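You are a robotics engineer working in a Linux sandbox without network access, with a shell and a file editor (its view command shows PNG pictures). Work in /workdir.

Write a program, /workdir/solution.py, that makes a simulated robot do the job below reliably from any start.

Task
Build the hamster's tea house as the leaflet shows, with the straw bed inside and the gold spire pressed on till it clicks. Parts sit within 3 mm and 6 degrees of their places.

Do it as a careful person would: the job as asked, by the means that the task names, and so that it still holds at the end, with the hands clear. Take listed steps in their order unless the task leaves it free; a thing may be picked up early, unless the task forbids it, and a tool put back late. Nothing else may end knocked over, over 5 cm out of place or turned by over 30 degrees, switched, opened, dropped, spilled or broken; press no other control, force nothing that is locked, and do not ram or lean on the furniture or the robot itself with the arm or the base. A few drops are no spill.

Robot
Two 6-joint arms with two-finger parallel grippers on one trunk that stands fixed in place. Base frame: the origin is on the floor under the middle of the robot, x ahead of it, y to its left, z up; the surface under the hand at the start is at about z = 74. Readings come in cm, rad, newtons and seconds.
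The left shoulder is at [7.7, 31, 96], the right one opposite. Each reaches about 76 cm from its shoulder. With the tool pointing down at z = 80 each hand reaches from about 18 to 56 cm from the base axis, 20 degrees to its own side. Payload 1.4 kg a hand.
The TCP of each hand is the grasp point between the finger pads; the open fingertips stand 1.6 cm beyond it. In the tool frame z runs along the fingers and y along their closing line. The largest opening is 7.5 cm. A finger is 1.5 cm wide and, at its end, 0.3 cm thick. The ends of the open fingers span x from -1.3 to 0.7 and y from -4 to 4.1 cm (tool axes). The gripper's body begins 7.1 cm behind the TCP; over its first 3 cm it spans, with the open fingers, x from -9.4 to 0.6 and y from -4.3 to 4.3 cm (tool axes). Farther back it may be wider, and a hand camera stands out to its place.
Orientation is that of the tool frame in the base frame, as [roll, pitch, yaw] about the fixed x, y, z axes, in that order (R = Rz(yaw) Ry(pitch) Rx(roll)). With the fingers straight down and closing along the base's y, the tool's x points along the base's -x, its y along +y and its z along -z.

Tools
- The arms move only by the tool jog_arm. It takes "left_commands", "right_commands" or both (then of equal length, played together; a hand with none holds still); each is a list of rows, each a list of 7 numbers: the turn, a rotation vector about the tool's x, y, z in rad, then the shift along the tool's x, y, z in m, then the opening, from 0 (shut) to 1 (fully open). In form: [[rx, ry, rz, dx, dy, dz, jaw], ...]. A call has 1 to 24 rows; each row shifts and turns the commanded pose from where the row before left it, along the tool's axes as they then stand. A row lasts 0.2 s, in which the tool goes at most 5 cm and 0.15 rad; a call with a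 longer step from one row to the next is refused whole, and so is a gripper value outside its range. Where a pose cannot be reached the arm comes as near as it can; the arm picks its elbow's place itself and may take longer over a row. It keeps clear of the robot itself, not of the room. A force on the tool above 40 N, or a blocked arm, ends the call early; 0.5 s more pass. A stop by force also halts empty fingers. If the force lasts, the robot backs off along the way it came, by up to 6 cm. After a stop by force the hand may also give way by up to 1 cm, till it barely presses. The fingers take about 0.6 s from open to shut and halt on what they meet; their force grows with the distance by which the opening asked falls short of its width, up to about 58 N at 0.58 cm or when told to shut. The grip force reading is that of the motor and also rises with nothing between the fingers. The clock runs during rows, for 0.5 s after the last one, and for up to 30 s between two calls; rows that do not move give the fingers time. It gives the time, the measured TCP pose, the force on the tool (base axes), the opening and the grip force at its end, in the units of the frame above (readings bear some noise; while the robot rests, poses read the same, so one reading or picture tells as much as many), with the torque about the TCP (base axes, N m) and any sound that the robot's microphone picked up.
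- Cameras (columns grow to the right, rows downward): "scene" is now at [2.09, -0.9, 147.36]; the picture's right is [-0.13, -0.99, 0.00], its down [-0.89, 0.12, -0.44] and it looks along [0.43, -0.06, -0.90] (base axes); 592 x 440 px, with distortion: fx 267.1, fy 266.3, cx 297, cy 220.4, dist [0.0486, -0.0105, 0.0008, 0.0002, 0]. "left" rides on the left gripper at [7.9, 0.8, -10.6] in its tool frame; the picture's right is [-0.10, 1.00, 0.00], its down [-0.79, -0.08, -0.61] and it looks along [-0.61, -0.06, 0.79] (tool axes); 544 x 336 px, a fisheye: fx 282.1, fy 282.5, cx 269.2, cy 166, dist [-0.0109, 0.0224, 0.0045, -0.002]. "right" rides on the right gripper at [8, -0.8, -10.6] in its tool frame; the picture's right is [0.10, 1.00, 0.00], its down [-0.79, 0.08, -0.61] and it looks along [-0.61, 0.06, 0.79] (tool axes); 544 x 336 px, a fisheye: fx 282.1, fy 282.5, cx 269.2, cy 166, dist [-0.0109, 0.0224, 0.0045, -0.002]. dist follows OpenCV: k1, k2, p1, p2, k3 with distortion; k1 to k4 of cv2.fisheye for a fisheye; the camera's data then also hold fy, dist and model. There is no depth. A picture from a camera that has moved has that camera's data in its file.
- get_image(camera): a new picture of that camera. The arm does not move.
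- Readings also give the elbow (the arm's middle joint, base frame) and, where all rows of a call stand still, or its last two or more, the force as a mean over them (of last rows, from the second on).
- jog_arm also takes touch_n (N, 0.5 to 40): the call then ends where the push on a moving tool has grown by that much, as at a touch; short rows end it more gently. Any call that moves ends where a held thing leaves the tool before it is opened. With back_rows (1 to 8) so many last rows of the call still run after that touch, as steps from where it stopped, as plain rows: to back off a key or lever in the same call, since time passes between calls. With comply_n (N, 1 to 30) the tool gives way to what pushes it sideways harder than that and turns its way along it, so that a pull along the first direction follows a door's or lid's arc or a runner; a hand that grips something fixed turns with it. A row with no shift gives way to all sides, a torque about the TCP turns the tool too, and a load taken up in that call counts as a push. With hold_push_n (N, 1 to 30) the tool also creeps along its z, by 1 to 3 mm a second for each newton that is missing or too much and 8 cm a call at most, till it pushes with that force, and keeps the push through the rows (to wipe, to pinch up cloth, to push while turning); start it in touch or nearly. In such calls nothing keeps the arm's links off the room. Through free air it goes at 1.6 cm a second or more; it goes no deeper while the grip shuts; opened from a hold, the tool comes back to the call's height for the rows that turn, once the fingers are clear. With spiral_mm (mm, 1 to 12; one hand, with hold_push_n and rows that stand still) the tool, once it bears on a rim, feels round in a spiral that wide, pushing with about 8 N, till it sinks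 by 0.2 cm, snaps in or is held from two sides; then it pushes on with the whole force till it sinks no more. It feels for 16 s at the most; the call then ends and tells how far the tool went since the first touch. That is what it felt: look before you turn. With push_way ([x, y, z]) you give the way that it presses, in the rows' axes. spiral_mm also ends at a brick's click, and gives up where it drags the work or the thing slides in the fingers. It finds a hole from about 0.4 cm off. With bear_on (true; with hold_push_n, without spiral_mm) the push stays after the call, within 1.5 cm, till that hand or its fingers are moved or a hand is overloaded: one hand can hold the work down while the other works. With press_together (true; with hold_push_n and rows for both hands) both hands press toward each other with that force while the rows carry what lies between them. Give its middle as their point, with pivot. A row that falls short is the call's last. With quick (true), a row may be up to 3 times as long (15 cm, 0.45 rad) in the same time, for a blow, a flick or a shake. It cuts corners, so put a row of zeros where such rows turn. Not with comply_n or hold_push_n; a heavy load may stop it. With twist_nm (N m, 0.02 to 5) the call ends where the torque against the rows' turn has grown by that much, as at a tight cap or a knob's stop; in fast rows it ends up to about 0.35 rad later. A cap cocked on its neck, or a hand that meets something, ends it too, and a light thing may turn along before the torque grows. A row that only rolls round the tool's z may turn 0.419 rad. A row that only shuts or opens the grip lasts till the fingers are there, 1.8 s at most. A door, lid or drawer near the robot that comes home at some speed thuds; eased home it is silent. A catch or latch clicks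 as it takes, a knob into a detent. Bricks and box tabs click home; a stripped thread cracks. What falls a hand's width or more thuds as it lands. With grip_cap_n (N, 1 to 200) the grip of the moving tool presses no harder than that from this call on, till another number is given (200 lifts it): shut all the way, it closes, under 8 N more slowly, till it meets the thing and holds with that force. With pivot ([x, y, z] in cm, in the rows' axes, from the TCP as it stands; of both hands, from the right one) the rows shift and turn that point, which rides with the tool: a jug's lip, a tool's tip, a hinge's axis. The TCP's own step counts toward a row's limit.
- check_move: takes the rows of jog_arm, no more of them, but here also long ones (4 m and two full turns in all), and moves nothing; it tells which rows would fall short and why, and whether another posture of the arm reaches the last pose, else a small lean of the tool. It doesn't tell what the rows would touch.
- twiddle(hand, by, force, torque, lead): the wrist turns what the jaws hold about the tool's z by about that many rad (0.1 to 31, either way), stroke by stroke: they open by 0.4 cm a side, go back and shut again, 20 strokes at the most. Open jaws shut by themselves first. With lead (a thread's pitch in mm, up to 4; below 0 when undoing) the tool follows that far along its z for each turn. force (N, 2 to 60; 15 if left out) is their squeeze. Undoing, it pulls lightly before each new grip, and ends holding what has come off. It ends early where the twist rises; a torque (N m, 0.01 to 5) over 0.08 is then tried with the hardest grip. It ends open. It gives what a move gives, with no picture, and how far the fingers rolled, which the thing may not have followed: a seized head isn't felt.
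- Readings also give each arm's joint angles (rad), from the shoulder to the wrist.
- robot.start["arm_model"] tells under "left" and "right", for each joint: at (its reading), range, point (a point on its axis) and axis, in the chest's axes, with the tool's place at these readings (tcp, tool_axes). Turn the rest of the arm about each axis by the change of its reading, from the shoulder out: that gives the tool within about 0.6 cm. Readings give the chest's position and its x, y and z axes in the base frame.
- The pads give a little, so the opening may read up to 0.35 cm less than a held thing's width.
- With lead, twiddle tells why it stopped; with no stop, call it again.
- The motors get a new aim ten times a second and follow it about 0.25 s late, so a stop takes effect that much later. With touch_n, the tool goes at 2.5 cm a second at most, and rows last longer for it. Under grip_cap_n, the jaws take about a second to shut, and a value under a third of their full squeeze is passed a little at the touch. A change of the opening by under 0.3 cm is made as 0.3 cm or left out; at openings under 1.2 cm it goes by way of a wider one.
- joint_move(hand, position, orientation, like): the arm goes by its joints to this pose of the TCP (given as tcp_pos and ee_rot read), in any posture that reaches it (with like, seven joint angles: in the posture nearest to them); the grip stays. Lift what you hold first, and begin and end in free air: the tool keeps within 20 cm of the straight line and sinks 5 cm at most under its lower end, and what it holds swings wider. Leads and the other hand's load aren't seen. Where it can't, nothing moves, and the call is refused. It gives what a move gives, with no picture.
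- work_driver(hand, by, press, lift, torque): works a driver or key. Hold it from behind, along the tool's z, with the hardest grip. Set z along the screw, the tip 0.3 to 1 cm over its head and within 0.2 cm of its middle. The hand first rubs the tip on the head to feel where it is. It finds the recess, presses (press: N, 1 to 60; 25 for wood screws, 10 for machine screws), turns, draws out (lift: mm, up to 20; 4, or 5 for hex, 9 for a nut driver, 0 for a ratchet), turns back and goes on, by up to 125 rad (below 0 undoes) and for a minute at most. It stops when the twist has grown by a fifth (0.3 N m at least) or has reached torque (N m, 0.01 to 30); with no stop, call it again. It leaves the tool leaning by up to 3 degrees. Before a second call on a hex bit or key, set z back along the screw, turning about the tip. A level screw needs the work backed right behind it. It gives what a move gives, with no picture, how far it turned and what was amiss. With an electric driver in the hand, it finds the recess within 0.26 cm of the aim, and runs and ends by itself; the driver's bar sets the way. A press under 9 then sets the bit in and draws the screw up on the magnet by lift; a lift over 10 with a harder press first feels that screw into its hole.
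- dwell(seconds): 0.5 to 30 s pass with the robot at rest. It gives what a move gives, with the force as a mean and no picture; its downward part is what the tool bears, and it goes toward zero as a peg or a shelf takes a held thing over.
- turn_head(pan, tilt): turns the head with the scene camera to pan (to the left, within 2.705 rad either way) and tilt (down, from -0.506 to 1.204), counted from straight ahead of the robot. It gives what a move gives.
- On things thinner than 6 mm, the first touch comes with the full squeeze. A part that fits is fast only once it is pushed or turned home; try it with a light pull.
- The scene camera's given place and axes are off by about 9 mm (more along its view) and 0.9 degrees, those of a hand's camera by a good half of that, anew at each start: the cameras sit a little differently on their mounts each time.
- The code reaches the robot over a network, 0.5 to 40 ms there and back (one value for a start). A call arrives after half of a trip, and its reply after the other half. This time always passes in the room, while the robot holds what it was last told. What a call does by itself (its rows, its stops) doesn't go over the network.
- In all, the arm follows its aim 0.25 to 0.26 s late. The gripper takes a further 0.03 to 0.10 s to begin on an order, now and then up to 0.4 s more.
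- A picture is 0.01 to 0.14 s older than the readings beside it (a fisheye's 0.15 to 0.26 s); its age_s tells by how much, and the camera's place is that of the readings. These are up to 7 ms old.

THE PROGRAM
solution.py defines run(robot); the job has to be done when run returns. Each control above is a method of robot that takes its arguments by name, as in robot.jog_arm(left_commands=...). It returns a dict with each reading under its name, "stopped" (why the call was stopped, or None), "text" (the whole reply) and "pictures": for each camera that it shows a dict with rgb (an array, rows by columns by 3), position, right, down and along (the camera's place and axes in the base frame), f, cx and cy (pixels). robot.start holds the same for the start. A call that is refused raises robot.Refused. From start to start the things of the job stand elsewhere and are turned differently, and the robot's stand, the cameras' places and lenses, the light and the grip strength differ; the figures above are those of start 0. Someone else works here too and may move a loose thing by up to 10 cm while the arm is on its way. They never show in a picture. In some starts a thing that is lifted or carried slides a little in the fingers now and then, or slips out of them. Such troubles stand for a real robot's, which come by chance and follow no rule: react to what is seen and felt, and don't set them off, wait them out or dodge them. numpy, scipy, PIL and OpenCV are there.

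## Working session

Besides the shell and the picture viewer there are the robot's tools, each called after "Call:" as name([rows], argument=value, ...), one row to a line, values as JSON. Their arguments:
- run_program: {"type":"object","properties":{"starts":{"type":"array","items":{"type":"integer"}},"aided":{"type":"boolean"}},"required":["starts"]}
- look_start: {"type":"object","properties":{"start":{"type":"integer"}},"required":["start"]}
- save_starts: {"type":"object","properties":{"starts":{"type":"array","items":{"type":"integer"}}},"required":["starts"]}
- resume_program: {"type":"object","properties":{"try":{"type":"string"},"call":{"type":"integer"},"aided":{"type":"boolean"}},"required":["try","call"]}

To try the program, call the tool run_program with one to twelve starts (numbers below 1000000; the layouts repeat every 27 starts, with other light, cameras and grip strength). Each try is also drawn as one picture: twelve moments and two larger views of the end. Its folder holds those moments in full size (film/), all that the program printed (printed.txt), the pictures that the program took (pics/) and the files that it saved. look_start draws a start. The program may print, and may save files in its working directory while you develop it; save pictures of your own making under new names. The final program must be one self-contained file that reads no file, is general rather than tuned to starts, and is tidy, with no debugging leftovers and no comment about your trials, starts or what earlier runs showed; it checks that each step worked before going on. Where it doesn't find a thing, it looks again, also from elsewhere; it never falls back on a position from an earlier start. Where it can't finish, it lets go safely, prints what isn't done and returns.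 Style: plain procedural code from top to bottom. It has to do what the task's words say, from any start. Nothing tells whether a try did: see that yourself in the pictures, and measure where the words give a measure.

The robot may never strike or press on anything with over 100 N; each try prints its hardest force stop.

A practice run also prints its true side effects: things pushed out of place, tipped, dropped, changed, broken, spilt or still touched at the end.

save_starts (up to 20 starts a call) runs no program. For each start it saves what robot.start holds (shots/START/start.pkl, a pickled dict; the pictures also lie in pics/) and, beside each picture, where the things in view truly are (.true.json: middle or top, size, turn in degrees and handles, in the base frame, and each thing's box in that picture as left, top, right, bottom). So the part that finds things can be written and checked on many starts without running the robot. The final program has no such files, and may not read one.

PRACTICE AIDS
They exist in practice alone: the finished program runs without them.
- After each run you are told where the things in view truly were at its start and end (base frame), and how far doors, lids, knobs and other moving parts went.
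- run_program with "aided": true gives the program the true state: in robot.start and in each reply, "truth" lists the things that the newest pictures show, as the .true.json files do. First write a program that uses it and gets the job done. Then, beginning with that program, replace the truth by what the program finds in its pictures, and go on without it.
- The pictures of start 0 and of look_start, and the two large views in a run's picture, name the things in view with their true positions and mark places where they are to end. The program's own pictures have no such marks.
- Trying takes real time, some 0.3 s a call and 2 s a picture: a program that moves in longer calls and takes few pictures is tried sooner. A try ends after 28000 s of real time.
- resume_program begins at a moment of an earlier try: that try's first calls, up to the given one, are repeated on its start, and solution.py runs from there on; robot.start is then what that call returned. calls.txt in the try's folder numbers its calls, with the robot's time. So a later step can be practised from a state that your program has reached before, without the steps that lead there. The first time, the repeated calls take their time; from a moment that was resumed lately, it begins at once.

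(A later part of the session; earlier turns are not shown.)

```bash
cd /workdir; cp -r src src_032; cat src/p1_geo.py src/dev.py src/p2_vis.py
```

```text
"""Builds the hamster's tea house.

Lengths are in cm. The board's frame has its origin on the mat under the middle of the house's floor, x away from
the robot and z up. Cameras and parts are located by fitting the edges of the kit's solids to the pictures.
"""
import cv2
import numpy as np
from scipy.ndimage import gaussian_filter1d
from scipy.spatial import ConvexHull
from scipy.spatial.distance import cdist
from scipy.spatial.transform import Rotation

X, Y, Z = np.eye(3)
DOWN = np.diag([-1.0, 1, -1])
S = {}  # the robot, its arms and what is known of the things on the table


# ---------------------------------------------------------------- turns and the arms' geometry

def rotm(turn):
    angle = np.linalg.norm(turn) + 1e-12
    x, y, z = np.asarray(turn) / angle
    cross = np.array([[0, -z, y], [z, 0, -x], [-y, x, 0]])
    return np.eye(3) + np.sin(angle) * cross + (1 - np.cos(angle)) * cross @ cross


def rotv(R):
    return Rotation.from_matrix(R).as_rotvec()


def rx(a):
    return np.array([[1, 0, 0], [0, np.cos(a), -np.sin(a)], [0, np.sin(a), np.cos(a)]])


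def ry(a):
    return np.array([[np.cos(a), 0, np.sin(a)], [0, 1, 0], [-np.sin(a), 0, np.cos(a)]])


def rz(a):
    return np.array([[np.cos(a), -np.sin(a), 0], [np.sin(a), np.cos(a), 0], [0, 0, 1]])


def unit(vector):
    return vector / (np.linalg.norm(vector) + 1e-12)


def degrees_between(a, b):
    return np.degrees(np.arccos(np.clip(unit(a) @ unit(b), -1, 1)))


def chain(outer, inner):
    """The pose (R, t) that is `inner` in the frame of `outer`."""
    return outer[0] @ inner[0], inner[1] @ outer[0].T + outer[1]


def undo(pose):
    return pose[0].T, -pose[0].T @ pose[1]


def lifted(pose, height):
    return pose[0], pose[1] + height * Z


UPPER, FORE, CRANK, WRIST, TIP = 26.4, np.hypot(24.5, 6), np.arctan2(6, 24.5), 7.4, np.array([4.4, 0, 16.63])
Q_LOW = np.array([-2.5, -1.5, 0.45, -1.53, -1.5, -2.05])
Q_HIGH = np.array([2.5, 2.05, 3.0, 1.53, 1.5, 2.05])


def links(q):
    """Shoulder, elbow, the two wrist joints and the TCP from the arm's foot, with the wrist's and the tool's axes."""
    pan = rz(q[0])
    shoulder = 2 * pan[:, 0]
    elbow = shoulder + UPPER * pan @ ry(q[1])[:, 2]
    pitch_joint = elbow + FORE * pan @ ry(q[1] + q[2] - CRANK)[:, 2]
    wrist = pan @ ry(q[1] + q[2] + q[3] - np.pi)
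    yaw_joint = pitch_joint - WRIST * wrist[:, 2]
    R = wrist @ rx(q[4]) @ rz(q[5]) @ DOWN
    return shoulder, elbow, pitch_joint, yaw_joint, yaw_joint + R @ TIP, wrist, R


def forward(q):
    *_, t, _, R = links(q)
    return R, t


def inverse(R, t):
    """Joint angles for a tool pose, or for many, and how much farther the arm could stretch."""
    x, y, z = (t - R @ TIP).T
    pan, turn = np.arctan2(y, x), (R @ DOWN).T
    ahead, aside = np.cos(pan) * turn[:, 0] + np.sin(pan) * turn[:, 1], np.cos(pan) * turn[:, 1] - np.sin(pan) * turn[:, 0]
    pitch = np.arctan2(ahead[2], turn[2, 2])
    out, up = np.hypot(x, y) - 2 + WRIST * np.sin(pitch), z + WRIST * np.cos(pitch)
    span = np.hypot(out, up)
    elbow = np.arccos(np.clip((span ** 2 - UPPER ** 2 - FORE ** 2) / (2 * UPPER * FORE), -1, 1))
    lean = np.arctan2(out, up) - np.arctan2(FORE * np.sin(elbow), UPPER + FORE * np.cos(elbow))
    q = [pan, lean, elbow + CRANK, pitch + np.pi - lean - elbow - CRANK,
         -np.arcsin(np.clip(aside[2], -1, 1)), np.arctan2(aside[0], aside[1])]
    return np.array(q).T, UPPER + FORE - span


# ---- development aids (never in the final file)
import time, pickle, io, base64, os, traceback
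np.set_printoptions(precision=2, suppress=True, linewidth=200)
DEV = dict(n=0, rec=[], t=0, t0=time.time(), cpu0=time.process_time(), out=None, snaps=True, dir='.')
def log(*a):
    if DEV['out'] is None: DEV['out'] = open(os.path.join(DEV['dir'], 'log.txt'), 'w')
    DEV['out'].write('[%d] ' % DEV['n'] + ' '.join('%.2f' % x if isinstance(x, (float, np.floating)) else str(x) for x in a) + '\n'); DEV['out'].flush()
def _names():
    out = {}
    for k, v in globals().items():
        if k.isupper() and k not in ('S', 'DEV'):
                out[k] = v
                if 'model' in v: out[k + '.model'] = v['model']
            elif isinstance(v, list) and v and isinstance(v[0], dict):
                for i, w in enumerate(v): out['%s.%d' % (k, i)] = w
    return out
def dumps(x):
    ids = {id(v): k for k, v in _names().items()}
    class P(pickle.Pickler):
        def persistent_id(s, o): return ids.get(id(o))
    b = io.BytesIO(); P(b).dump(x); return b.getvalue()
def loads(b):
    names = _names()
    class U(pickle.Unpickler):
        def persistent_load(s, k): return names[k]
    return U(io.BytesIO(b)).load()
def slim(r):
    r = {k: v for k, v in r.items() if k not in ('arm_model',)}
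    r['pictures'] = {c: {k: v for k, v in p.items() if k != 'rgb'} for c, p in (r.get('pictures') or {}).items()}
    return r
def checkpoint(label):
    log('=====', label, 'robot t', DEV['t'], 'real', time.time() - DEV['t0'], 'cpu', time.process_time() - DEV['cpu0'])
    if DEV['snaps']:
        st = {k: v for k, v in S.items() if k not in ('robot', 'views')}; st['reply'] = slim(st['reply'])
        open(os.path.join(DEV['dir'], 'ck_%04d.pkl' % DEV['n']), 'wb').write(dumps(st))
        flush()
def flush():
    if DEV.get('looks'): pickle.dump(DEV['looks'], open(os.path.join(DEV['dir'], 'looks.pkl'), 'wb'))
    if DEV['rec']: pickle.dump(DEV['rec'], open(os.path.join(DEV['dir'], 'rec.pkl'), 'wb'))
class Recorder:
    def __init__(s, robot):
        s.r = robot; s.start = robot.start; s.Refused = robot.Refused
        DEV['rec'].append((DEV['n'], 'start', {}, slim(robot.start)))
    def __getattr__(s, name):
        def call(**k):
            DEV['n'] += 1
            if time.time() - DEV['t0'] > DEV.get('limit', 3300): raise TimeoutError('dev limit')
            try: r = getattr(s.r, name)(**k)
            except s.Refused as e:
                DEV['rec'].append((DEV['n'], name, k, str(e))); log('REFUSED', name, e); raise
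            DEV['rec'].append((DEV['n'], name, k, slim(r))); DEV['t'] = r.get('t', DEV['t'])
            if r.get('truth'): DEV['truth'] = r['truth']
            return r
        return call
def overlay(view, lines, job=0, sc=2):
    im = cv2.resize(np.clip(view['rgb'], 0, 255).astype('u1')[..., ::-1], None, fx=sc, fy=sc, interpolation=cv2.INTER_CUBIC)
    if lines is not None:
        for i in np.flatnonzero(lines['job'] == job) if 'job' in lines else range(len(lines['pixel'])):
            p = (lines['pixel'][i] + .5) * sc - .5
            c = (255, 255, 0) if 'met' not in lines else (0, 255, 0) if lines['met'][i] else (255, 0, 255) if lines['clear'][i] else (255, 100, 0)
            cv2.circle(im, (int(round(p[0] * 16)), int(round(p[1] * 16))), 14, c, -1, cv2.LINE_AA, 4)
    return im[::-1, ::-1].copy() if view['lens']['model'] == 'fisheye' else im
def snap(views, lines, label=''):
    if DEV['snaps']:
        DEV.setdefault('looks', []).append((DEV['n'], [world(v) for v in views], [(t['kind']['name'] if 'kind' in t else '', *world(t), t['parent'] is not None) for t in sights()], dict(S['gain'])))
        for j, v in enumerate(views):
            cv2.imwrite(os.path.join(DEV['dir'], 'o_%04d_%s%d.jpg' % (DEV['n'], label, j)), overlay(v, lines, j), [1, 80])
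def show(pose):
    return 't %s r %s' % (pose[1].round(2), np.degrees(rotv(pose[0])).round(1))
# ---------------------------------------------------------------- solids and rays

ANY, GREEN, WOOD, RED, DARK, GREY, GOLD, STRAW, BROWN, MOSS, WHITE, HAND = range(12)


def box(x0, x1, y0, y1, z0, z1):
    return np.array([[x, y, z] for x in (x0, x1) for y in (y0, y1) for z in (z0, z1)], float)


def stack(*levels, at=(0, 0)):
    """Corners of a solid with rectangular sections (half x, half y, z)."""
    return np.array([[at[0] + i * a, at[1] + j * b, z] for a, b, z in levels for i in (-1, 1) for j in (-1, 1)], float)


def lathe(*levels, at=(0, 0), n=16):
    """Corners of a solid with round sections (radius, z)."""
    turn = (np.arange(n) + 0.5) * 2 * np.pi / n
    return np.array([[at[0] + r * np.cos(a), at[1] + r * np.sin(a), z] for r, z in levels for a in turn])


def shape(pieces):
    """Planes and edges of convex pieces (corners, colour); a colour may be given per axis."""
    planes, colours, edges, sides, first = [], [], [], [], 0
    for corners, colour in pieces:
        hull = ConvexHull(corners)
        eq = hull.equations
        face = np.argmax(np.abs(eq[:, None] - eq[None]).max(2) < 1e-4, axis=1)
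        own = eq[np.unique(face)]
        planes.append(own)
        colours.append(np.broadcast_to(colour, 3)[np.abs(own[:, :3]).argmax(1)])
        for i, near in enumerate(hull.neighbors):
            for k, j in enumerate(near):
                if face[i] < face[j]:
                    edges.append(np.delete(hull.simplices[i], k) + first)
                    sides.append([eq[i, :3], eq[j, :3]])
        first += len(corners)
    return dict(points=np.vstack([corners for corners, _ in pieces]), edges=np.array(edges), sides=np.array(sides),
                planes=planes, colours=colours, faces=np.vstack(planes), first=np.cumsum([0] + [len(p) for p in planes[:-1]]),
                lo=np.array([c.min(0) for c, _ in pieces]), hi=np.array([c.max(0) for c, _ in pieces]))


def outside(model, points):
    """How far at least each point lies outside a model."""
    beyond = points @ model['faces'][:, :3].T + model['faces'][:, 3]
    return np.maximum.reduceat(beyond, model['first'], axis=1).min(1)


def skin(model, spacing):
    """Points spread over a model's edges and faces."""
    points = [np.linspace(a, b, int(np.linalg.norm(b - a) / spacing) + 2) for a, b in model['points'][model['edges']]]
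    for lo, hi, planes in zip(model['lo'], model['hi'], model['planes']):
        grid = np.meshgrid(*[np.linspace(a, b, int((b - a) / spacing) + 2) for a, b in zip(lo, hi)])
        grid = np.stack(grid, -1).reshape(-1, 3)
        depth = (grid @ planes[:, :3].T + planes[:, 3]).max(1)
        points.append(grid[(depth < 1e-6) & (depth > -0.7 * spacing)])
    points = np.vstack(points)
    return points[np.unique(np.round(points / (0.6 * spacing)), axis=0, return_index=True)[1]]


def node(R=None, t=(0, 0, 0), model=None, parent=None):
    """A thing or a camera with its pose, in the board's frame or in its parent's."""
    return dict(R=np.eye(3) if R is None else np.array(R), t=np.array(t, float), model=model, parent=parent)


def world(thing):
    own = thing['R'], thing['t']
    return own if thing['parent'] is None else chain(world(thing['parent']), own)


def attach(thing, parent):
    """Makes a thing ride on another, or on none, without moving it."""
    thing['R'], thing['t'] = world(thing) if parent is None else chain(undo(world(parent)), world(thing))
    thing['parent'] = parent


def slab(eye, rays, lo, hi):
    """Which rays pass through which boxes."""
    with np.errstate(divide='ignore', invalid='ignore'):
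        a, b = (lo - eye)[None] / rays[:, None], (hi - eye)[None] / rays[:, None]
    return np.maximum(np.minimum(a, b).max(2), 0) <= np.maximum(a, b).min(2)


def cast(things, eye, rays):
    """Distance, colour, normal and thing's number of what each ray meets first."""
    far, colour = np.full(len(rays), 1e3), np.zeros(len(rays), int)
    normal, which = np.zeros((len(rays), 3)), np.full(len(rays), -1)
    for number, thing in enumerate(things):
        R, t = world(thing)
        m, e, d = thing['model'], (eye - t) @ R, rays @ R
        near = np.flatnonzero(slab(e, d, m['lo'].min(0)[None], m['hi'].max(0)[None])[:, 0])
        through = slab(e, d[near], m['lo'], m['hi'])
        for k in np.flatnonzero(through.any(0)):
            i, planes = near[through[:, k]], m['planes'][k]
            slope = d[i] @ planes[:, :3].T + 1e-12
            reach = -(planes[:, :3] @ e + planes[:, 3]) / slope
            enter = np.where(slope < 0, reach, -1e9)
            face, dist = enter.argmax(1), enter.max(1)
            hit = (dist > 0) & (dist <= np.where(slope > 0, reach, 1e9).min(1)) & (dist < far[i])
            i, face = i[hit], face[hit]
            far[i], colour[i], which[i] = dist[hit], m['colours'][k][face], number
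            normal[i] = planes[face, :3] @ R.T
    return far, colour, normal, which


# ---------------------------------------------------------------- cameras and colours

def bend(lens, angle):
    """Picture radius, in focal lengths, of a ray at this angle from the camera's axis."""
    k = lens['dist']
    if lens['model'] == 'fisheye':
        return angle * (1 + k[0] * angle ** 2 + k[1] * angle ** 4 + k[2] * angle ** 6 + k[3] * angle ** 8)
    r = np.tan(np.minimum(angle, 1.1))
    return r * (1 + k[0] * r ** 2 + k[1] * r ** 4)


def project(view, points):
    R, t = world(view)
    local, lens = (points - t) @ R, view['lens']
    r = np.hypot(local[..., 0], local[..., 1]) + 1e-9
    scale = bend(lens, np.minimum(np.arctan2(r, local[..., 2]), 1.5)) / r
    return local[..., :2] * scale[..., None] * [lens['f'], lens['fy']] + [lens['cx'], lens['cy']]


def rays_of(view, pixels):
    lens = view['lens']
    flat = (np.asarray(pixels, float) - [lens['cx'], lens['cy']]) / [lens['f'], lens['fy']]
    r = np.hypot(flat[..., 0], flat[..., 1]) + 1e-9
    table = np.linspace(0, 1.5 if lens['model'] == 'fisheye' else 1.1, 600)
    angle = np.interp(r, bend(lens, table), table)
    local = np.concatenate([flat * (np.sin(angle) / r)[..., None], np.cos(angle)[..., None]], -1)
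    return local @ world(view)[0].T


def inside(view, pixels, margin=3):
    rows, columns = view['rgb'].shape[:2]
    return ((pixels >= margin) & (pixels <= [columns - 1 - margin, rows - 1 - margin])).all(-1)


def lookup(image, pixels):
    pixels = pixels.astype(np.float32)
    return cv2.remap(image, pixels[..., 0], pixels[..., 1], cv2.INTER_LINEAR, borderMode=cv2.BORDER_REPLICATE)


def ramp(value, zero, one):
    return np.clip((value - zero) / (one - zero), 0, 1)


def colour_maps(rgb):
    """How well each pixel fits each of the kit's colours, from 0 to 1."""
    r, g, b = np.moveaxis(cv2.GaussianBlur(rgb, (0, 0), 0.7), 2, 0)
    warm, blue, light = np.log((r + 8) / (g + 8)), np.log((b + 8) / (g + 8)), np.maximum(r, g)
    maps = np.zeros((HAND + 1,) + r.shape, np.float32)
    maps[GREEN] = ramp(warm, -0.07, -0.18) * ramp(blue, -0.62, -0.45)
    maps[WOOD] = ramp(warm, -0.06, 0.03) * ramp(warm, 0.62, 0.42) * ramp(blue, -0.12, -0.25) * ramp(light, 35, 75)
    maps[RED] = ramp(warm, 0.5, 0.9)
    maps[DARK] = ramp(light, 100, 45) * (1 - maps[GREEN])
    maps[GREY] = ramp(np.abs(warm - 0.04), 0.25, 0.13) * ramp(np.abs(blue), 0.35, 0.2) * ramp(light, 190, 150)
    maps[GOLD] = ramp(-blue - warm, 0.4, 0.68) * np.maximum(ramp(warm, 0.1, 0.2), ramp(blue, -0.7, -1.05)) * ramp(warm, 0.8, 0.6)
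    maps[STRAW] = ramp(blue, -0.45, -0.65) * ramp(warm + 0.35 * blue, -0.04, -0.12) * ramp(warm, -0.25, -0.12)
    maps[BROWN] = ramp(warm, 0.3, 0.5) * ramp(warm, 1.2, 0.9)
    maps[MOSS] = ramp(warm, -0.15, -0.35) * ramp(blue, -0.35, -0.55)
    maps[WHITE] = ramp(blue, -0.22, -0.12) * ramp(light, 100, 140)
    maps[HAND] = ramp(light, 105, 70) * ramp(warm, -0.25, -0.1) * ramp(warm, 0.7, 0.5)
    return maps


# ---------------------------------------------------------------- fitting edges

def outline(view, things, wanted, spacing=4.0):
    """Points on the visible edges of the wanted things, with their normals in the picture and the colours beside them."""
    eye, parts = world(view)[1], []
    for number, thing in enumerate(things):
        if not any(thing is w for w in wanted):
            continue
        R, t = world(thing)
        m = thing['model']
        a, b = (m['points'][m['edges'][:, k]] @ R.T + t for k in (0, 1))
        facing = np.einsum('ekc,ec->ek', m['sides'] @ R.T, eye - a) > 0
        sharp = (m['sides'][:, 0] * m['sides'][:, 1]).sum(1) < 0.88
        seen = np.flatnonzero(facing.any(1) & (sharp | ~facing.all(1)))
        curve = project(view, a[seen, None] + (b - a)[seen, None] * np.linspace(0, 1, 5)[:, None])
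        length = np.linalg.norm(np.diff(curve, axis=1), axis=2).sum(1)
        count = np.where(length > 1.5, np.clip(np.round(length / spacing), 1, 60), 0).astype(int)
        edge = np.repeat(seen, count)
        share = (np.arange(count.sum()) - np.repeat(np.cumsum(count) - count, count) + 0.5) / np.repeat(count, count)
        parts.append((a[edge] + (b - a)[edge] * share[:, None], (b - a)[edge], np.full(len(edge), number), edge, share))
    point, along, number, edge, share = (np.concatenate(column) for column in zip(*parts))
    pixel = project(view, point)
    tangent = project(view, point + along * 1e-3) - pixel
    tangent /= np.linalg.norm(tangent, axis=1)[:, None] + 1e-12
    lines = dict(point=point, number=number, edge=edge, share=share, pixel=pixel, normal=tangent[:, ::-1] * [1, -1])
    lines = {key: value[inside(view, pixel, 4)] for key, value in lines.items()}
    steps = np.array([-0.4, 0.4, -1.8, 1.8, -4.5, 4.5])
    probes = lines['pixel'][:, None] + lines['normal'][:, None] * steps[:, None]
    far, colour, normal, which = cast(things, eye, rays_of(view, probes.reshape(-1, 2)))
    far, colour, which = (v.reshape(-1, 6) for v in (far, colour, which))
    normal = normal.reshape(-1, 6, 3)
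    depth = np.linalg.norm(lines['point'] - eye, axis=1)[:, None]
    own = (which[:, :2] == lines['number'][:, None]) & (np.abs(far[:, :2] - depth) < 0.25 + 0.01 * depth)
    differ = ((colour[:, 0] != colour[:, 1]) | ((normal[:, 0] * normal[:, 1]).sum(1) < 0.88)
              | (np.abs(far[:, 0] - far[:, 1]) > 0.5))
    keep = own.any(1) & (far[:, :2] > depth - 0.6).all(1) & differ & (colour[:, :2] == colour[:, 2:4]).all(1)
    keep &= (colour != HAND).all(1) | (own & (colour[:, :2] == HAND)).any(1)
    lines['colour'] = colour[:, :2]
    return {key: value[keep] for key, value in lines.items()}


def edge_scores(view, lines, reach):
    """For each line, how much each half-pixel step along it looks like its edge, and the edge's finer place there."""
    steps = np.arange(-2 * reach - 4, 2 * reach + 5) / 2
    normal = lines['normal'][:, None]
    pixels = lines['pixel'][:, None] + normal * steps[:, None]
    profile = sum(lookup(view['rgb'], pixels + normal[..., ::-1] * [k, -k]) for k in (-1, 0, 1)) / 3
    profile = gaussian_filter1d(profile, 1.0, axis=1)
    slope = np.linalg.norm(profile[:, 2:] - profile[:, :-2], axis=2)
    before, here, after = slope[:, 2:-4], slope[:, 3:-3], slope[:, 4:-2]
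    finer = steps[4:-4] + 0.25 * np.clip((before - after) / np.minimum(before - 2 * here + after, -1e-6), -1, 1)
    strength = ramp(here / (profile[:, 4:-4].max(2) + 25), 0.03, 0.16) * (here >= before) * (here > after)
    change = np.zeros_like(here)
    for colour in range(1, HAND + 1):
        for side, sign in ((0, 1), (1, -1)):
            i = np.flatnonzero(lines['colour'][:, side] == colour)
            if len(i):
                fits = lookup(view['maps'][colour], pixels[i])
                change[i] += sign * (fits[:, :-8] - fits[:, 8:])
    change[(lines['colour'] != ANY).all(1)] *= 0.65
    change[lines['colour'][:, 0] == lines['colour'][:, 1]] = 0.15
    return strength * np.clip(change, 0, 1) * inside(view, pixels[:, 4:-4], 2), finer


def leeway(shift, turn):
    """The spread of a pose that may be off by so many cm and degrees along each axis."""
    return np.diag(np.r_[np.broadcast_to(shift, 3), np.radians(np.broadcast_to(turn, 3))])


def loosen(thing, spread, pivot):
    """Lets a fit move a thing within a spread round a pivot, both given in its parent's frame."""
    thing['prior'], thing['step'] = (thing['R'], thing['t'], np.array(pivot, float), spread), np.zeros(6)
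    thing['cover'] = spread @ spread.T
    return thing


def set_step(thing, step):
    R, t, pivot, spread = thing['prior']
    move = spread @ step
    turn = rotm(move[3:])
    thing['step'], thing['R'], thing['t'] = step, turn @ R, pivot + turn @ (t - pivot) + move[:3]


def carries(carrier, thing):
    return thing is not None and (thing is carrier or carries(carrier, thing['parent']))


def line_slopes(view, things, lines, free):
    """How far each line's edge moves in the picture for a step of each free thing."""
    pull = np.stack([((project(view, lines['point'] + 1e-3 * axis) - lines['pixel']) * lines['normal']).sum(1)
                     for axis in np.eye(3)], 1) * 1e3
    blocks = []
    for mover in free:
        R, t = world(mover['parent'] or node())
        _, _, pivot, spread = mover['prior']
        sign = np.array([carries(mover, thing) for thing in things], float)[lines['number']] - carries(mover, view)
        lever = lines['point'] - t - R @ (pivot + spread[:3] @ mover['step'])
        blocks.append(sign[:, None] * np.hstack([pull @ R, np.cross(lever, pull) @ R]) @ spread)
    return np.hstack(blocks)


def gather(jobs, free, reach, spacing):
    """Edge evidence of all jobs (view, things in it, things to use)."""
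    found = []
    for job, (view, things, wanted) in enumerate(jobs):
        lines = outline(view, things, wanted, spacing)
        if len(lines['point']):
            lines['score'], lines['finer'] = edge_scores(view, lines, reach)
            lines['slopes'] = line_slopes(view, things, lines, free)
            lines['job'] = np.full(len(lines['point']), job)
            found.append(lines)
    return {key: np.concatenate([lines[key] for lines in found]) for key in found[0]} if found else None


def search(lines, start, reach):
    """The step that brings most lines onto edges, by narrowing random trials."""
    dice = np.random.default_rng(0)
    pick = dice.permutation(np.flatnonzero(lines['colour'][:, 0] != lines['colour'][:, 1]))[:500]
    if len(pick) < 6:
        return np.zeros_like(start)
    slopes, rows = lines['slopes'][pick], np.arange(len(pick))
    size = len(start)
    mean = np.zeros(size)
    cover = np.linalg.inv(np.eye(size) + slopes.T @ slopes / len(pick) / (0.45 * reach) ** 2)
    for blur in np.geomspace(max(reach / 5, 1.5), 1.0, 6):
        smooth = np.pad(gaussian_filter1d(lines['score'][pick], 2 * blur, axis=1, mode='constant'), ((0, 0), (1, 1)))
        smooth = np.minimum(smooth * 5 * blur, 1)
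        trials = mean + dice.standard_normal((900, size)) @ np.linalg.cholesky(cover + 1e-9 * np.eye(size)).T
        at = np.clip(np.round(2 * (trials @ slopes.T + reach)) + 1, 0, smooth.shape[1] - 1).astype(int)
        merit = smooth[rows, at].mean(1) - 0.004 * ((trials + start) ** 2).sum(1)
        best = trials[np.argsort(-merit)[:45]]
        mean, cover = best.mean(0), 1.2 * np.cov(best.T) + 0.03 * cover
    return mean


def settle(lines, start, step, widths):
    """Weighted least squares onto the nearest good edge of each line."""
    slopes, rows = lines['slopes'], np.arange(len(lines['slopes']))
    for width in widths:
        miss = lines['finer'] - (slopes @ step)[:, None]
        weight = lines['score'] / (1 + (miss / width) ** 2) ** 2
        best = weight.argmax(1)
        weight = weight[rows, best] / max(width, 0.8) ** 2
        firm = slopes.T @ (slopes * weight[:, None]) + np.eye(len(start))
        step = np.linalg.solve(firm, slopes.T @ (weight * lines['finer'][rows, best]) - start)
    lines['miss'] = lines['finer'][rows, best] - slopes @ step
    lines['weight'] = weight
    lines['met'] = (lines['score'][rows, best] > 0.2) & (np.abs(lines['miss']) < 1.2)
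    lines['clear'] = lines['colour'][:, 0] != lines['colour'][:, 1]
    return step, firm


def fit(jobs, free, reach=12, spacing=4.0):
    """Moves the free things till the models' edges lie on the pictures'. Gives the lines of the last round."""
    lines = None
    for span in [r for r in (reach, reach // 2) if r > 5] + [4, 3]:
        lines = gather(jobs, free, span, spacing if span < 5 else 1.5 * spacing)
        if lines is None:
            break
        start = np.concatenate([thing['step'] for thing in free])
        step = search(lines, start, span) if span > 5 else np.zeros_like(start)
        step, firm = settle(lines, start, step, (2.5, 2, 1.5, 1.5) if span > 3 else (1.2, 1.0, 0.8, 0.8))
        cover = np.linalg.inv(firm)
        for k, thing in enumerate(free):
            set_step(thing, (start + step)[6 * k:6 * k + 6])
            thing['cover'] = thing['prior'][3] @ cover[6 * k:6 * k + 6, 6 * k:6 * k + 6] @ thing['prior'][3].T
    return lines
```

```bash
cd /workdir; cat src/p3_kit.py src/p4_arm.py
```

```text
# ---------------------------------------------------------------- the kit

SIGNS = (-1, 1)
MAT, TABLE_TOP, MAT_HEIGHT = (15.0, 39.0), -1.7, 75.7
POST_HOLDERS = [(11.8, 18 + 5.8 * k, 1.0) for k in range(4)]
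PAPER_HOLDER, DOOR_HOLDER = (5.2, 30, 0), (-0.8, 21.5, 0)
WINDOW_HOLDERS, RAIL_HOLDERS = [(-8.2, 22.5, 0), (-8.2, 33.5, 0)], [(-2.5, -32.5, 0), (-8, -32.5, 0)]
FRONT, MIDDLE, BACK, SIDE, VERANDA, DECK = -2.7, 1.5, 5.7, 5.4, -6.7, 1.2


def hole(half, z, at):
    return stack((half, half, z - 0.01), (half, half, z + 0.003), at=at), DARK


def board_model():
    """The mat with the floor's jig and the parts' holders."""
    pieces = [(box(-MAT[0], MAT[0], -MAT[1], MAT[1], TABLE_TOP, 0), GREEN)]
    slots = ([(at, 4.2, 0.24) for at in (PAPER_HOLDER, DOOR_HOLDER)] + [(at, 2.5, 0.24) for at in WINDOW_HOLDERS]
             + [(at, 2.3, 0.35) for at in RAIL_HOLDERS])
    for s in SIGNS:
        pieces += [(box(s * 7.76, s * 8.94, -2.4, 2.4, 0, 1), WOOD), (box(-2.4, 2.4, s * 7.66, s * 8.84, 0, 1), WOOD)]
        for (x, y, _), half, gap in slots:
            pieces.append((box(x + s * gap, x + s * (gap + 0.5), y - half, y + half, 0, 1.07), WOOD))
    for at in POST_HOLDERS:
        pieces += [(stack((1.3, 1.3, 0), (1.3, 1.3, 0.96), at=at), WOOD), hole(0.5, 0.96, at)]
    return shape(pieces)


def floor_model():
    pieces = [(box(-7.7, 7.7, -7.6, 7.6, 0, DECK), (DARK, DARK, WOOD))]
    for s in SIGNS:
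        pieces += [hole(0.51, DECK, (x, s * SIDE)) for x in (FRONT, BACK)]
        pieces += [hole(0.32, DECK, (VERANDA, s * y)) for y in (3.3, 6.7)]
        pieces += [(box(MIDDLE + s * 2.3, MIDDLE + s * 2.7, -3.3, 3.3, DECK, 1.5), WOOD),
                   (box(MIDDLE - 2.3, MIDDLE + 2.3, s * 2.9, s * 3.3, DECK, 1.5), WOOD)]
    return shape(pieces)


def post_model():
    """A post stands on its shoulder, at z = 0."""
    corner = np.vstack([box(0.23, 0.9, 0.23, 0.9, 0, 6.9), box(0.37, 0.9, 0.37, 0.9, 6.9, 7.2)[1::2]])
    return shape([(corner * [i, j, 1], RED) for i in SIGNS for j in SIGNS]
                 + [(stack((0.5, 0.5, 0), (0.5, 0.5, 6.9), (0.36, 0.36, 7.2)), (ANY, ANY, RED)),
                    (lathe((0.3, 7.2), (0.3, 8.05), (0.18, 8.2)), WOOD),
                    (stack((0.46, 0.46, 0), (0.46, 0.46, -0.8), (0.3, 0.3, -1)), WOOD)])


def wall_model(half):
    return shape([(box(-0.18, 0.18, -half, half, 0, 7.1), (WOOD, BROWN, BROWN))])


def rail_model():
    return shape([(box(-0.3, 0.3, -2.3, 2.3, 2.83, 3.6), RED), (box(-0.18, 0.18, -1.4, 1.4, 1.7, 2.1), RED)]
                 + [(stack((0.3, 0.3, 0), (0.3, 0.3, 2.83), at=(0, 1.7 * s)), RED) for s in SIGNS])


def wide_roof_model():
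    return shape([(stack((6.9, 8.1, 0), (6.9, 8.1, 0.4), (5.4, 6.6, 1.2)), GREY),
                  (stack((2, 2, 1.2), (2, 2, 2.6), (1.8, 1.8, 2.9)), WOOD)]
                 + [(lathe((0.36, 1.19), (0.36, 1.203), at=(4.2 * i, SIDE * j), n=8), DARK) for i in SIGNS for j in SIGNS])


def storey_model():
    walls = [(box(2.04, 2.5, -2.5, 2.5, 0, 3.6) @ rz(k * np.pi / 2), RED) for k in range(4)]
    panes = [(box(2.49, 2.51, s * 0.14, s * 1.57, 0.88, 2.72) @ rz(k * np.pi / 2), ANY) for k in range(4) for s in SIGNS]
    return shape(walls + panes)


def top_roof_model():
    return shape([(stack((1.8, 1.8, 0), (2, 2, 0.2), (2, 2, 0.8)), ANY),
                  (stack((4.2, 4.2, 0.8), (4.2, 4.2, 1.1), (1.08, 1.08, 2.8)), GREY),
                  (lathe((0.92, 2.8), (0.92, 4.2)), RED), (lathe((0.31, 4.2), (0.31, 4.95), (0.2, 5.1)), WOOD)])


def spire_model():
    return shape([(lathe((0.75, 0), (0.75, 1.15), (0.43, 2.16), (0.03, 3.2)), GOLD)])


def bed_model():
    return shape([(box(-1.73, 1.73, -2.8, 2.8, 0.22, 1.2), STRAW), (stack((2, 2.6, 0), (2.2, 2.8, 0.22)), ANY)]
                 + [(box(1.73 * s, 2.22 * s, -2.8, 2.8, 0.22, 1.2), MOSS) for s in SIGNS])


def holds_of(grips):
    """All ways for the tool to point at the grips: its turns in the part's frame, with each grip's point, width and dislike."""
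    holds = []
    for point, axis, width, dislike in grips:
        for closing in (axis, -axis):
            for angle in np.radians(np.arange(0, 360, 7.5)):
                along = rotm(closing * angle) @ (X if axis[2] else -Z)
                holds.append((np.array([np.cross(closing, along), closing, along]).T, point, width, dislike))
    return [np.array(column, float) for column in zip(*holds)]


def kind(name, model, colour, turns, bites, grips, rests, holders=(), entry=0.0, rocks=0.0, pins=0.0):
    """A sort of part, which looks alike in so many turns about its z and meets a seat first at its own height `entry`.
    A grip is a point, a closing axis, a width and a dislike; the fingertips reach beyond the point by one of the bites.
    A rest is a way to lie on the table, with its number of like turns. Holders are seats where it can wait.
    Let go at a tilt of up to `rocks`, it settles upright. Beside its seat's mouth, `pins` may stand this high."""
    lo, hi = model['lo'].min(0), model['hi'].max(0)
    return dict(name=name, model=model, colour=colour, turns=turns, bites=bites, holds=holds_of(grips), rests=rests,
                holders=[(np.eye(3), np.array(at, float)) for at in holders], entry=entry * Z, rocks=rocks, pins=pins,
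                skin=skin(model, 0.8), sole=skin(model, np.linalg.norm(hi - lo) / 28),
                middle=(lo + hi) / 2, radius=np.linalg.norm(hi - lo) / 2, span=hi[:2].max())


def wall_kind(half):
    grips = [((0, y, 6.2), X, 0.36, abs(y) / 5) for y in np.linspace(1.7 - half, half - 1.7, 5)]
    return kind('wall', wall_model(half), WOOD, 2, (1.2,), grips, [(LYING, 1)],
                [PAPER_HOLDER, DOOR_HOLDER] + WINDOW_HOLDERS, pins=1.0)


UPRIGHT, LYING = np.eye(3), ry(np.pi / 2)
POST_HOLES = [(BACK, -SIDE, DECK), (FRONT, -SIDE, DECK), (BACK, SIDE, DECK), (FRONT, SIDE, DECK)]
BED = kind('bed', bed_model(), STRAW, 2, (0.45, 0.3, 0.15),
           [((0, y, 1.0), X, 4.4, abs(y) / 2) for y in (0, -1.1, 1.1, -2, 2)]
           + [((x, 0, 1.0), Y, 5.6, abs(x) / 2) for x in (0, -0.8, 0.8, -1.5, 1.5)], [(UPRIGHT, 2)])
POST = kind('post', post_model(), RED, 4, (1.5, 0.6), [((0, 0, 5.4), axis, 1.8, 0) for axis in (X, Y)], [(LYING, 1)],
            POST_HOLDERS + POST_HOLES, entry=-1.0)
LONG_WALL, SHORT_WALL = wall_kind(4.85), wall_kind(3.65)
RAIL = kind('railing', rail_model(), RED, 2, (1.0, 0.6), [((0, 0, 3.2), X, 0.6, 0), ((0, 0, 3.2), Y, 4.6, 2)], [(LYING, 1)],
            RAIL_HOLDERS)
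WIDE_ROOF = kind('wide roof', wide_roof_model(), GREY, 2, (0.7, 0.5, 0.3), [((0, 0, 2.3), axis, 4.0, 0) for axis in (X, Y)],
                 [(UPRIGHT, 2)], entry=0.65)
STOREY = kind('storey', storey_model(), RED, 4, (1.2, 0.6), [((0, 0, 2.2), axis, 5.0, 0) for axis in (X, Y)],
              [(UPRIGHT, 4), (LYING, 1)], rocks=0.26)
TOP_ROOF = kind('pointed roof', top_roof_model(), GREY, 4, (0.6, 0.45, 0.3),
                [((0, 0, 3.7), rz(k * np.pi / 8)[0], 1.8, 0) for k in range(8)], [(UPRIGHT, 4)])
SPIRE = kind('spire', spire_model(), GOLD, 12, (0.55, 0.4, 0.25),
             [((0, 0, 0.9), rz(k * np.pi / 6)[1], 1.5, 0) for k in range(6)],
             [(UPRIGHT, 12), (ry(1.88), 1), (LYING, 1)], rocks=0.35)

TABLE = shape([(box(-19, 62, -70, 60, -5, TABLE_TOP), ANY)])
ROOM_WALL = shape([(box(-80, 80, -90, -67, -2, 90), ANY)])
LEAFLET = shape([(np.array([[x + k, y, z] for y in (-21.2, 21.2) for x, z in ((0, 0), (15.1, 26)) for k in (0, 0.3)]), WHITE)])
HOUSE = shape([(box(FRONT - 1, BACK + 1, -SIDE - 1, SIDE + 1, 0, 18), ANY), (box(-7, MIDDLE + 6.9, -8.1, 8.1, 0, 9), ANY)])
# The trunk and the head's mast in the robot's frame, with the margin that the arms keep from them.
TRUNK = shape([(box(-30, 17.7, -43, 43, 50, 91.5), ANY), (box(-30, 6, -7, 7, 50, 150), ANY)])
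CHEST = shape([(box(-30, 14.7, -41, 41, 50, 89.7), HAND)])


def leaflet_space(half):
    """The space that the leaning leaflet and its stand take up."""
    return shape([(np.array([[x, y, z] for y in (-half, half) for x, z in ((-0.6, 0), (14.5, 27), (25, 27), (25, 0))]), ANY)])


def finger_model(*levels, side):
    """A finger from sections (front x, back x, thickness, z) in the tool's frame, with the jaws shut."""
    sections = [[[x, 0, z], [back, 0, z], [x, side * thick, z], [back, side * thick / 2, z]] for x, back, thick, z in levels]
    return shape([(np.array(a + b), HAND) for a, b in zip(sections, sections[1:])])


FINGER_END = 1.55
FINGERS = [finger_model((0.58, -0.68, 0.27, FINGER_END), (0.74, -2.8, 0.63, -1.41), (1.05, -5.1, 1.82, -5.1), side=s)
           for s in SIGNS]
KNUCKLES = [finger_model((1, -7, 1.9, -5.1), (1, -9.2, 2.3, -5.8), (1, -9.2, 2.3, -6.7), side=s) for s in SIGNS]
WEB = finger_model((-1, -2.1, 0.8, -0.1), (-2, -3.7, 1.4, -1.8), (-3, -5.4, 2, -3), (-4, -9.3, 2.6, -4.5), (-4, -9.3, 2.6, -5.5), side=1)
PALM = shape([(box(-9.3, 0.6, -4.3, 4.3, -8.7, -6.7), HAND), (lathe((3, -8.7), (3, -19), at=(-4.4, 0), n=8), HAND)])
FINGER_SKIN = np.vstack([skin(FINGERS[1], 0.5), skin(KNUCKLES[1], 1.2), skin(WEB, 0.9)])
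PALM_SKIN = skin(PALM, 1.5)


# ---------------------------------------------------------------- where the hands truly are

FRICTION = np.array([10, 24, 19, 18, 16, 16]) * 1e-3  # how far a joint trails its command
# An arm's faults: joint offsets, the place of its foot, the tool's turn and shift, and the sag of four joints.
FAULTS = np.r_[[0.04] * 6, [1.5] * 3, [0.01] * 3, [0.3] * 3, [0.015] * 4]
DRIFT = np.r_[[0.003] * 6, [0.04] * 3, [0.002] * 3, [0.03] * 3, [0] * 4]


class Trouble(Exception):
    """A step has not worked."""


def read_pose(reply, name):
    return Rotation.from_euler('xyz', reply[name + '_ee_rot']).as_matrix(), np.array(reply[name + '_tcp_pos'], float)


def camera_pose(picture):
    axes = np.array([picture['right'], picture['down'], picture['along']]).T
    return Rotation.from_matrix(axes).as_matrix(), np.array(picture['position'], float)


def new_arm(start, name, side):
    foot = np.array([6, 30 * side, 96.0])
    R, t = read_pose(start, name)
    q = inverse(R, t - foot)[0]
    tool = node()
    return dict(name=name, side=side, foot=foot, q=q, aim=(R, t - foot), push=np.zeros(6), jaw=1.0, held=None,
                width=0.0, lag=np.array([FRICTION, FRICTION]), stick=1.3 * np.array([FRICTION, FRICTION]),
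                fault=np.zeros(19), doubt=np.diag(FAULTS ** 2), tool=tool, seen_at=q, barred=[],
                eye=node(*chain(undo((R, t)), camera_pose(start['pictures'][name])), parent=tool),
                fingers=[node(model=m, parent=tool) for m in FINGERS],
                body=[node(model=m, parent=tool) for m in KNUCKLES + [PALM]])


def other(arm):
    return S['arms'][arm is S['arms'][0]]


def free_arms():
    return [arm for arm in S['arms'] if arm['held'] is None]


def bending(q, fault):
    _, lean, elbow, wrist, swing, _ = q.T
    fore, pitch, none = np.sin(lean + elbow - CRANK), lean + elbow + wrist, 0 * lean
    levers = [none, np.sin(lean) + 0.7 * fore, fore, np.sin(pitch), np.sin(swing) * np.cos(pitch), none]
    return fault[:6] + np.array(levers).T * [0, *fault[15:], 0]


def tool_pose(arm, q, fault=None):
    """The tool's pose in the board's frame at these joint readings."""
    fault = arm['fault'] if fault is None else fault
    R, t = forward(q + bending(q, fault))
    return R @ rotm(fault[9:12]), arm['foot'] + fault[6:9] + t + R @ fault[12:15]


def joints_for(arm, pose):
    """The joint readings that put the tool in a pose, and the room (about cm) that is left to the arm's limits."""
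    fault = arm['fault']
    R = pose[0] @ rotm(-fault[9:12])
    bent, stretch = inverse(R, pose[1] - R @ fault[12:15] - arm['foot'] - fault[6:9])
    q = bent - bending(bent - bending(bent, fault), fault)
    return q, np.minimum(stretch, 20 * np.minimum(q - Q_LOW, Q_HIGH - q).min(-1))


def difference(goal, pose, point=np.zeros(3)):
    """The shift of a point of the tool, and the turn, that lead from a pose to the goal."""
    return np.r_[goal[1] - pose[1] + (goal[0] - pose[0]) @ point, rotv(goal[0] @ pose[0].T)]


def uncertainty(arm):
    """How the tool's pose depends on the faults, the faults' covariance after the last moves, and the pose's."""
    q, fault = arm['q'], arm['fault']
    pose = tool_pose(arm, q)
    slopes = np.array([difference(tool_pose(arm, q, fault + 1e-4 * axis), pose) for axis in np.eye(19)]).T * 1e4
    doubt = arm['doubt'] + np.diag(DRIFT ** 2) * np.clip(np.abs(q - arm['seen_at']).max() * 5, 0.3, 1.5)
    return slopes, doubt, slopes @ doubt @ slopes.T


def learn(arm):
    """Takes the tool's pose, as just fitted to a picture, into the estimate of the arm's faults (a Kalman step)."""
    slopes, doubt, expected = uncertainty(arm)
    gain = doubt @ slopes.T @ np.linalg.inv(expected)
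    for _ in range(3):
        arm['fault'] = arm['fault'] + gain @ difference(world(arm['tool']), tool_pose(arm, arm['q']))
    arm['doubt'] = doubt - gain @ slopes @ doubt + gain @ arm['tool']['cover'] @ gain.T
    arm['seen_at'] = arm['q']


def take_readings(reply):
    S['reply'] = reply
    for arm in S['arms']:
        R, t = read_pose(reply, arm['name'])
        arm['q'] = inverse(R, t - arm['foot'])[0]
        arm['tool']['R'], arm['tool']['t'] = tool_pose(arm, arm['q'])
        arm['gap'] = reply[arm['name'] + '_finger_gap']
        for piece, side in zip(arm['fingers'] + arm['body'], SIGNS * 2):
            piece['t'] = side * arm['gap'] / 2 * Y


# ---------------------------------------------------------------- moving the arms

def holding(arm):
    return -0.45 < arm['gap'] - arm['width'] < 0.25 and arm['gap'] > 0.12


def anchor(arm):
    """Sets the commanded pose to where the arm is. After that it is known, as rows only ever add to it."""
    R, t = forward(arm['q'])
    try:
        take_readings(S['robot'].joint_move(hand=arm['name'], position=(t + arm['foot']).tolist(),
                                            orientation=Rotation.from_matrix(R).as_euler('xyz').tolist(),
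                                            like=list(S['reply'][arm['name'] + '_joint angles'])))
    except S['robot'].Refused:
        return
    arm['aim'], arm['push'] = (R, t), np.zeros(6)


def command(arm, targets, **options):
    """Sends joint targets, a row or more for each. Tells whether they were all played."""
    rows = []
    R0, t0 = arm['aim']
    for q in targets:
        R, t = forward(np.clip(q, Q_LOW, Q_HIGH))
        count = int(max(np.linalg.norm(rotv(R0.T @ R)) / 0.145, np.linalg.norm(t - t0) / 4.8)) + 1
        for left in range(count, 0, -1):  # the robot takes rows to four decimals
            turn, shift = np.round(rotv(R0.T @ R) / left, 4), np.round((t - t0) @ R0 / left / 100, 4)
            rows.append([*turn.tolist(), *shift.tolist(), float(arm['jaw'])])
            R0, t0 = R0 @ rotm(turn), t0 + R0 @ shift * 100
    for first in range(0, len(rows), 24):
        reply = S['robot'].jog_arm(**{arm['name'] + '_commands': rows[first:first + 24]}, **options)
        take_readings(reply)
        S['heard'] += str(reply.get('heard'))
        if reply['stopped'] or 'out of reach' in reply['text']:
            log('STOP', arm['name'], reply['stopped'], [l for l in reply['text'].split('\n') if 'reach' in l])  #D
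            arm['aim'] = forward(arm['q'])
            anchor(arm)
            break
    else:
        arm['aim'] = R0, t0
    if arm['held'] is not None and not holding(arm):
        raise Trouble('the %s has slipped from the fingers' % arm['held']['kind']['name'])
    return arm['aim'][1] is t0


def lag_for(arm, step):
    return np.sign(step) * np.where(step > 0, arm['lag'][1], arm['lag'][0])


def follow(arm, path):
    """Runs through a path of joint readings, each joint led by as much as it trails."""
    targets, last, lead, run_up = [], arm['q'], np.zeros(6), np.zeros(6)
    for q in path:
        step = q - last
        run_up = np.where(step * run_up > 0, run_up + step, step)
        lead = np.where(np.abs(run_up) > 2e-3, lag_for(arm, step), 0)
        targets.append(q + lead)
        last = q
    if not command(arm, targets + targets[-1:] * 2 + [path[-1]]):
        return False
    for j in np.flatnonzero(np.abs(run_up) > 0.03):
        way = int(run_up[j] > 0)
        trailed = (targets[-1][j] - arm['q'][j]) * np.sign(run_up[j])
        arm['lag'][way, j] += 0.4 * (np.clip(trailed, 0.3 * FRICTION[j], 1.7 * FRICTION[j]) - arm['lag'][way, j])
    arm['push'] = np.zeros(6)
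    log(arm['name'], 'follow', len(path), 'dq', ((arm['q'] - path[-1]) * 1e3).round(), 't', arm['tool']['t'].round(2))  #D
    return True


def rest(arm, rows=2):
    """Takes the strain off the joints, so that they stand still."""
    arm['push'] = np.zeros(6)
    return command(arm, [arm['q']] * rows)


def set_jaws(arm, opening, **options):
    arm['jaw'] = min(opening / 7.5, 1.0)
    arm['push'] = np.zeros(6)
    command(arm, [arm['q']] * (5 if opening else 11), **options)


def joint_slopes(arm, point):
    """How a point of the tool shifts, and how the tool turns, with each joint."""
    pose = tool_pose(arm, arm['q'])
    return np.array([difference(tool_pose(arm, arm['q'] + 1e-4 * axis), pose, point) for axis in np.eye(6)]).T * 1e4


def joint_step(arm, goal, point, slack):
    """The step of as few and as light joints as will bring a point of the tool within slack of the goal.
    Slack is sideways (cm), along the shoulder's arc (cm of height), in lean and in yaw (degrees)."""
    pose, slopes = tool_pose(arm, arm['q']), joint_slopes(arm, point)
    scale = np.diag([slack[0], slack[0], 0, *np.radians([slack[2], slack[2], slack[3]])])
    scale[:, 2] = slopes[:, 1] / slopes[2, 1] * slack[1]
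    slopes, miss = np.linalg.solve(scale, slopes), np.linalg.solve(scale, difference(goal, pose, point))
    step = np.zeros(6)
    if np.abs(miss).max() > 1:
        for joints in ([1], [3, 4], [3, 4, 5], [1, 3, 4, 5], [0, 1, 3, 4, 5], [1, 2, 3, 4, 5], [0, 1, 2, 3, 4, 5]):
            step[:] = 0
            step[joints] = np.linalg.lstsq(slopes[:, joints], miss, rcond=None)[0]
            if np.abs(miss - slopes @ step).max() < 0.75:
                break
        effect = np.abs(slopes * step).max(0)
        step[effect < min(0.4, effect.max())] = 0
    log('    miss', miss.round(1), 'step', (step * 1e3).round(), 'push', (arm['push'] * 1e3).round())  #D
    return step


def nudge(arm, step, hardest):
    """Commands a small step. A joint that friction has held back gets pushed a little harder each time."""
    way = np.sign(step)
    push = np.where(way == np.sign(arm['push']), np.abs(arm['push']) + 2e-3, 0.8 * np.abs(lag_for(arm, step)))
    arm['push'] = way * np.minimum(push, hardest * FRICTION)
    if not command(arm, [arm['q'] + step + arm['push']] * 2):
        raise Trouble('the arm was stopped')


def tap(arm, step):
    """Moves joints by a small step with a short pulse, which ends before a joint that breaks free can run on."""
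    before, way = arm['q'], np.sign(step)
    step = np.abs(step) * 0.014 / max(np.abs(step).max(), 0.014)
    sides = (way > 0).astype(int), np.arange(6)
    arm['push'] = np.zeros(6)
    if not command(arm, [before + way * (arm['stick'][sides] + step / 0.5), before]):
        raise Trouble('the arm was stopped')
    short = np.clip(step - way * (arm['q'] - before), -0.006, 0.006) * np.abs(way)
    arm['stick'][sides] = np.clip(arm['stick'][sides] + 0.8 * short, 0.5 * FRICTION, 3 * FRICTION)


def trim(arm, goal, point, slack, tries=12):
    """Brings a point of the tool to rest within slack of the goal, in free air."""
    arm['stick'][1, 1] = min(arm['stick'][1, 1], 1.8 * FRICTION[1])  # too hard a tap downward would strike what is below
    for _ in range(tries):
        step = joint_step(arm, goal, point, slack)
        if not step.any():
            return True
        if np.abs(step).max() < 0.03:
            tap(arm, step)
        elif not follow(arm, [arm['q'] + step * share for share in (0.4, 0.8, 1)]):
            raise Trouble('the arm was stopped')
    return False
```

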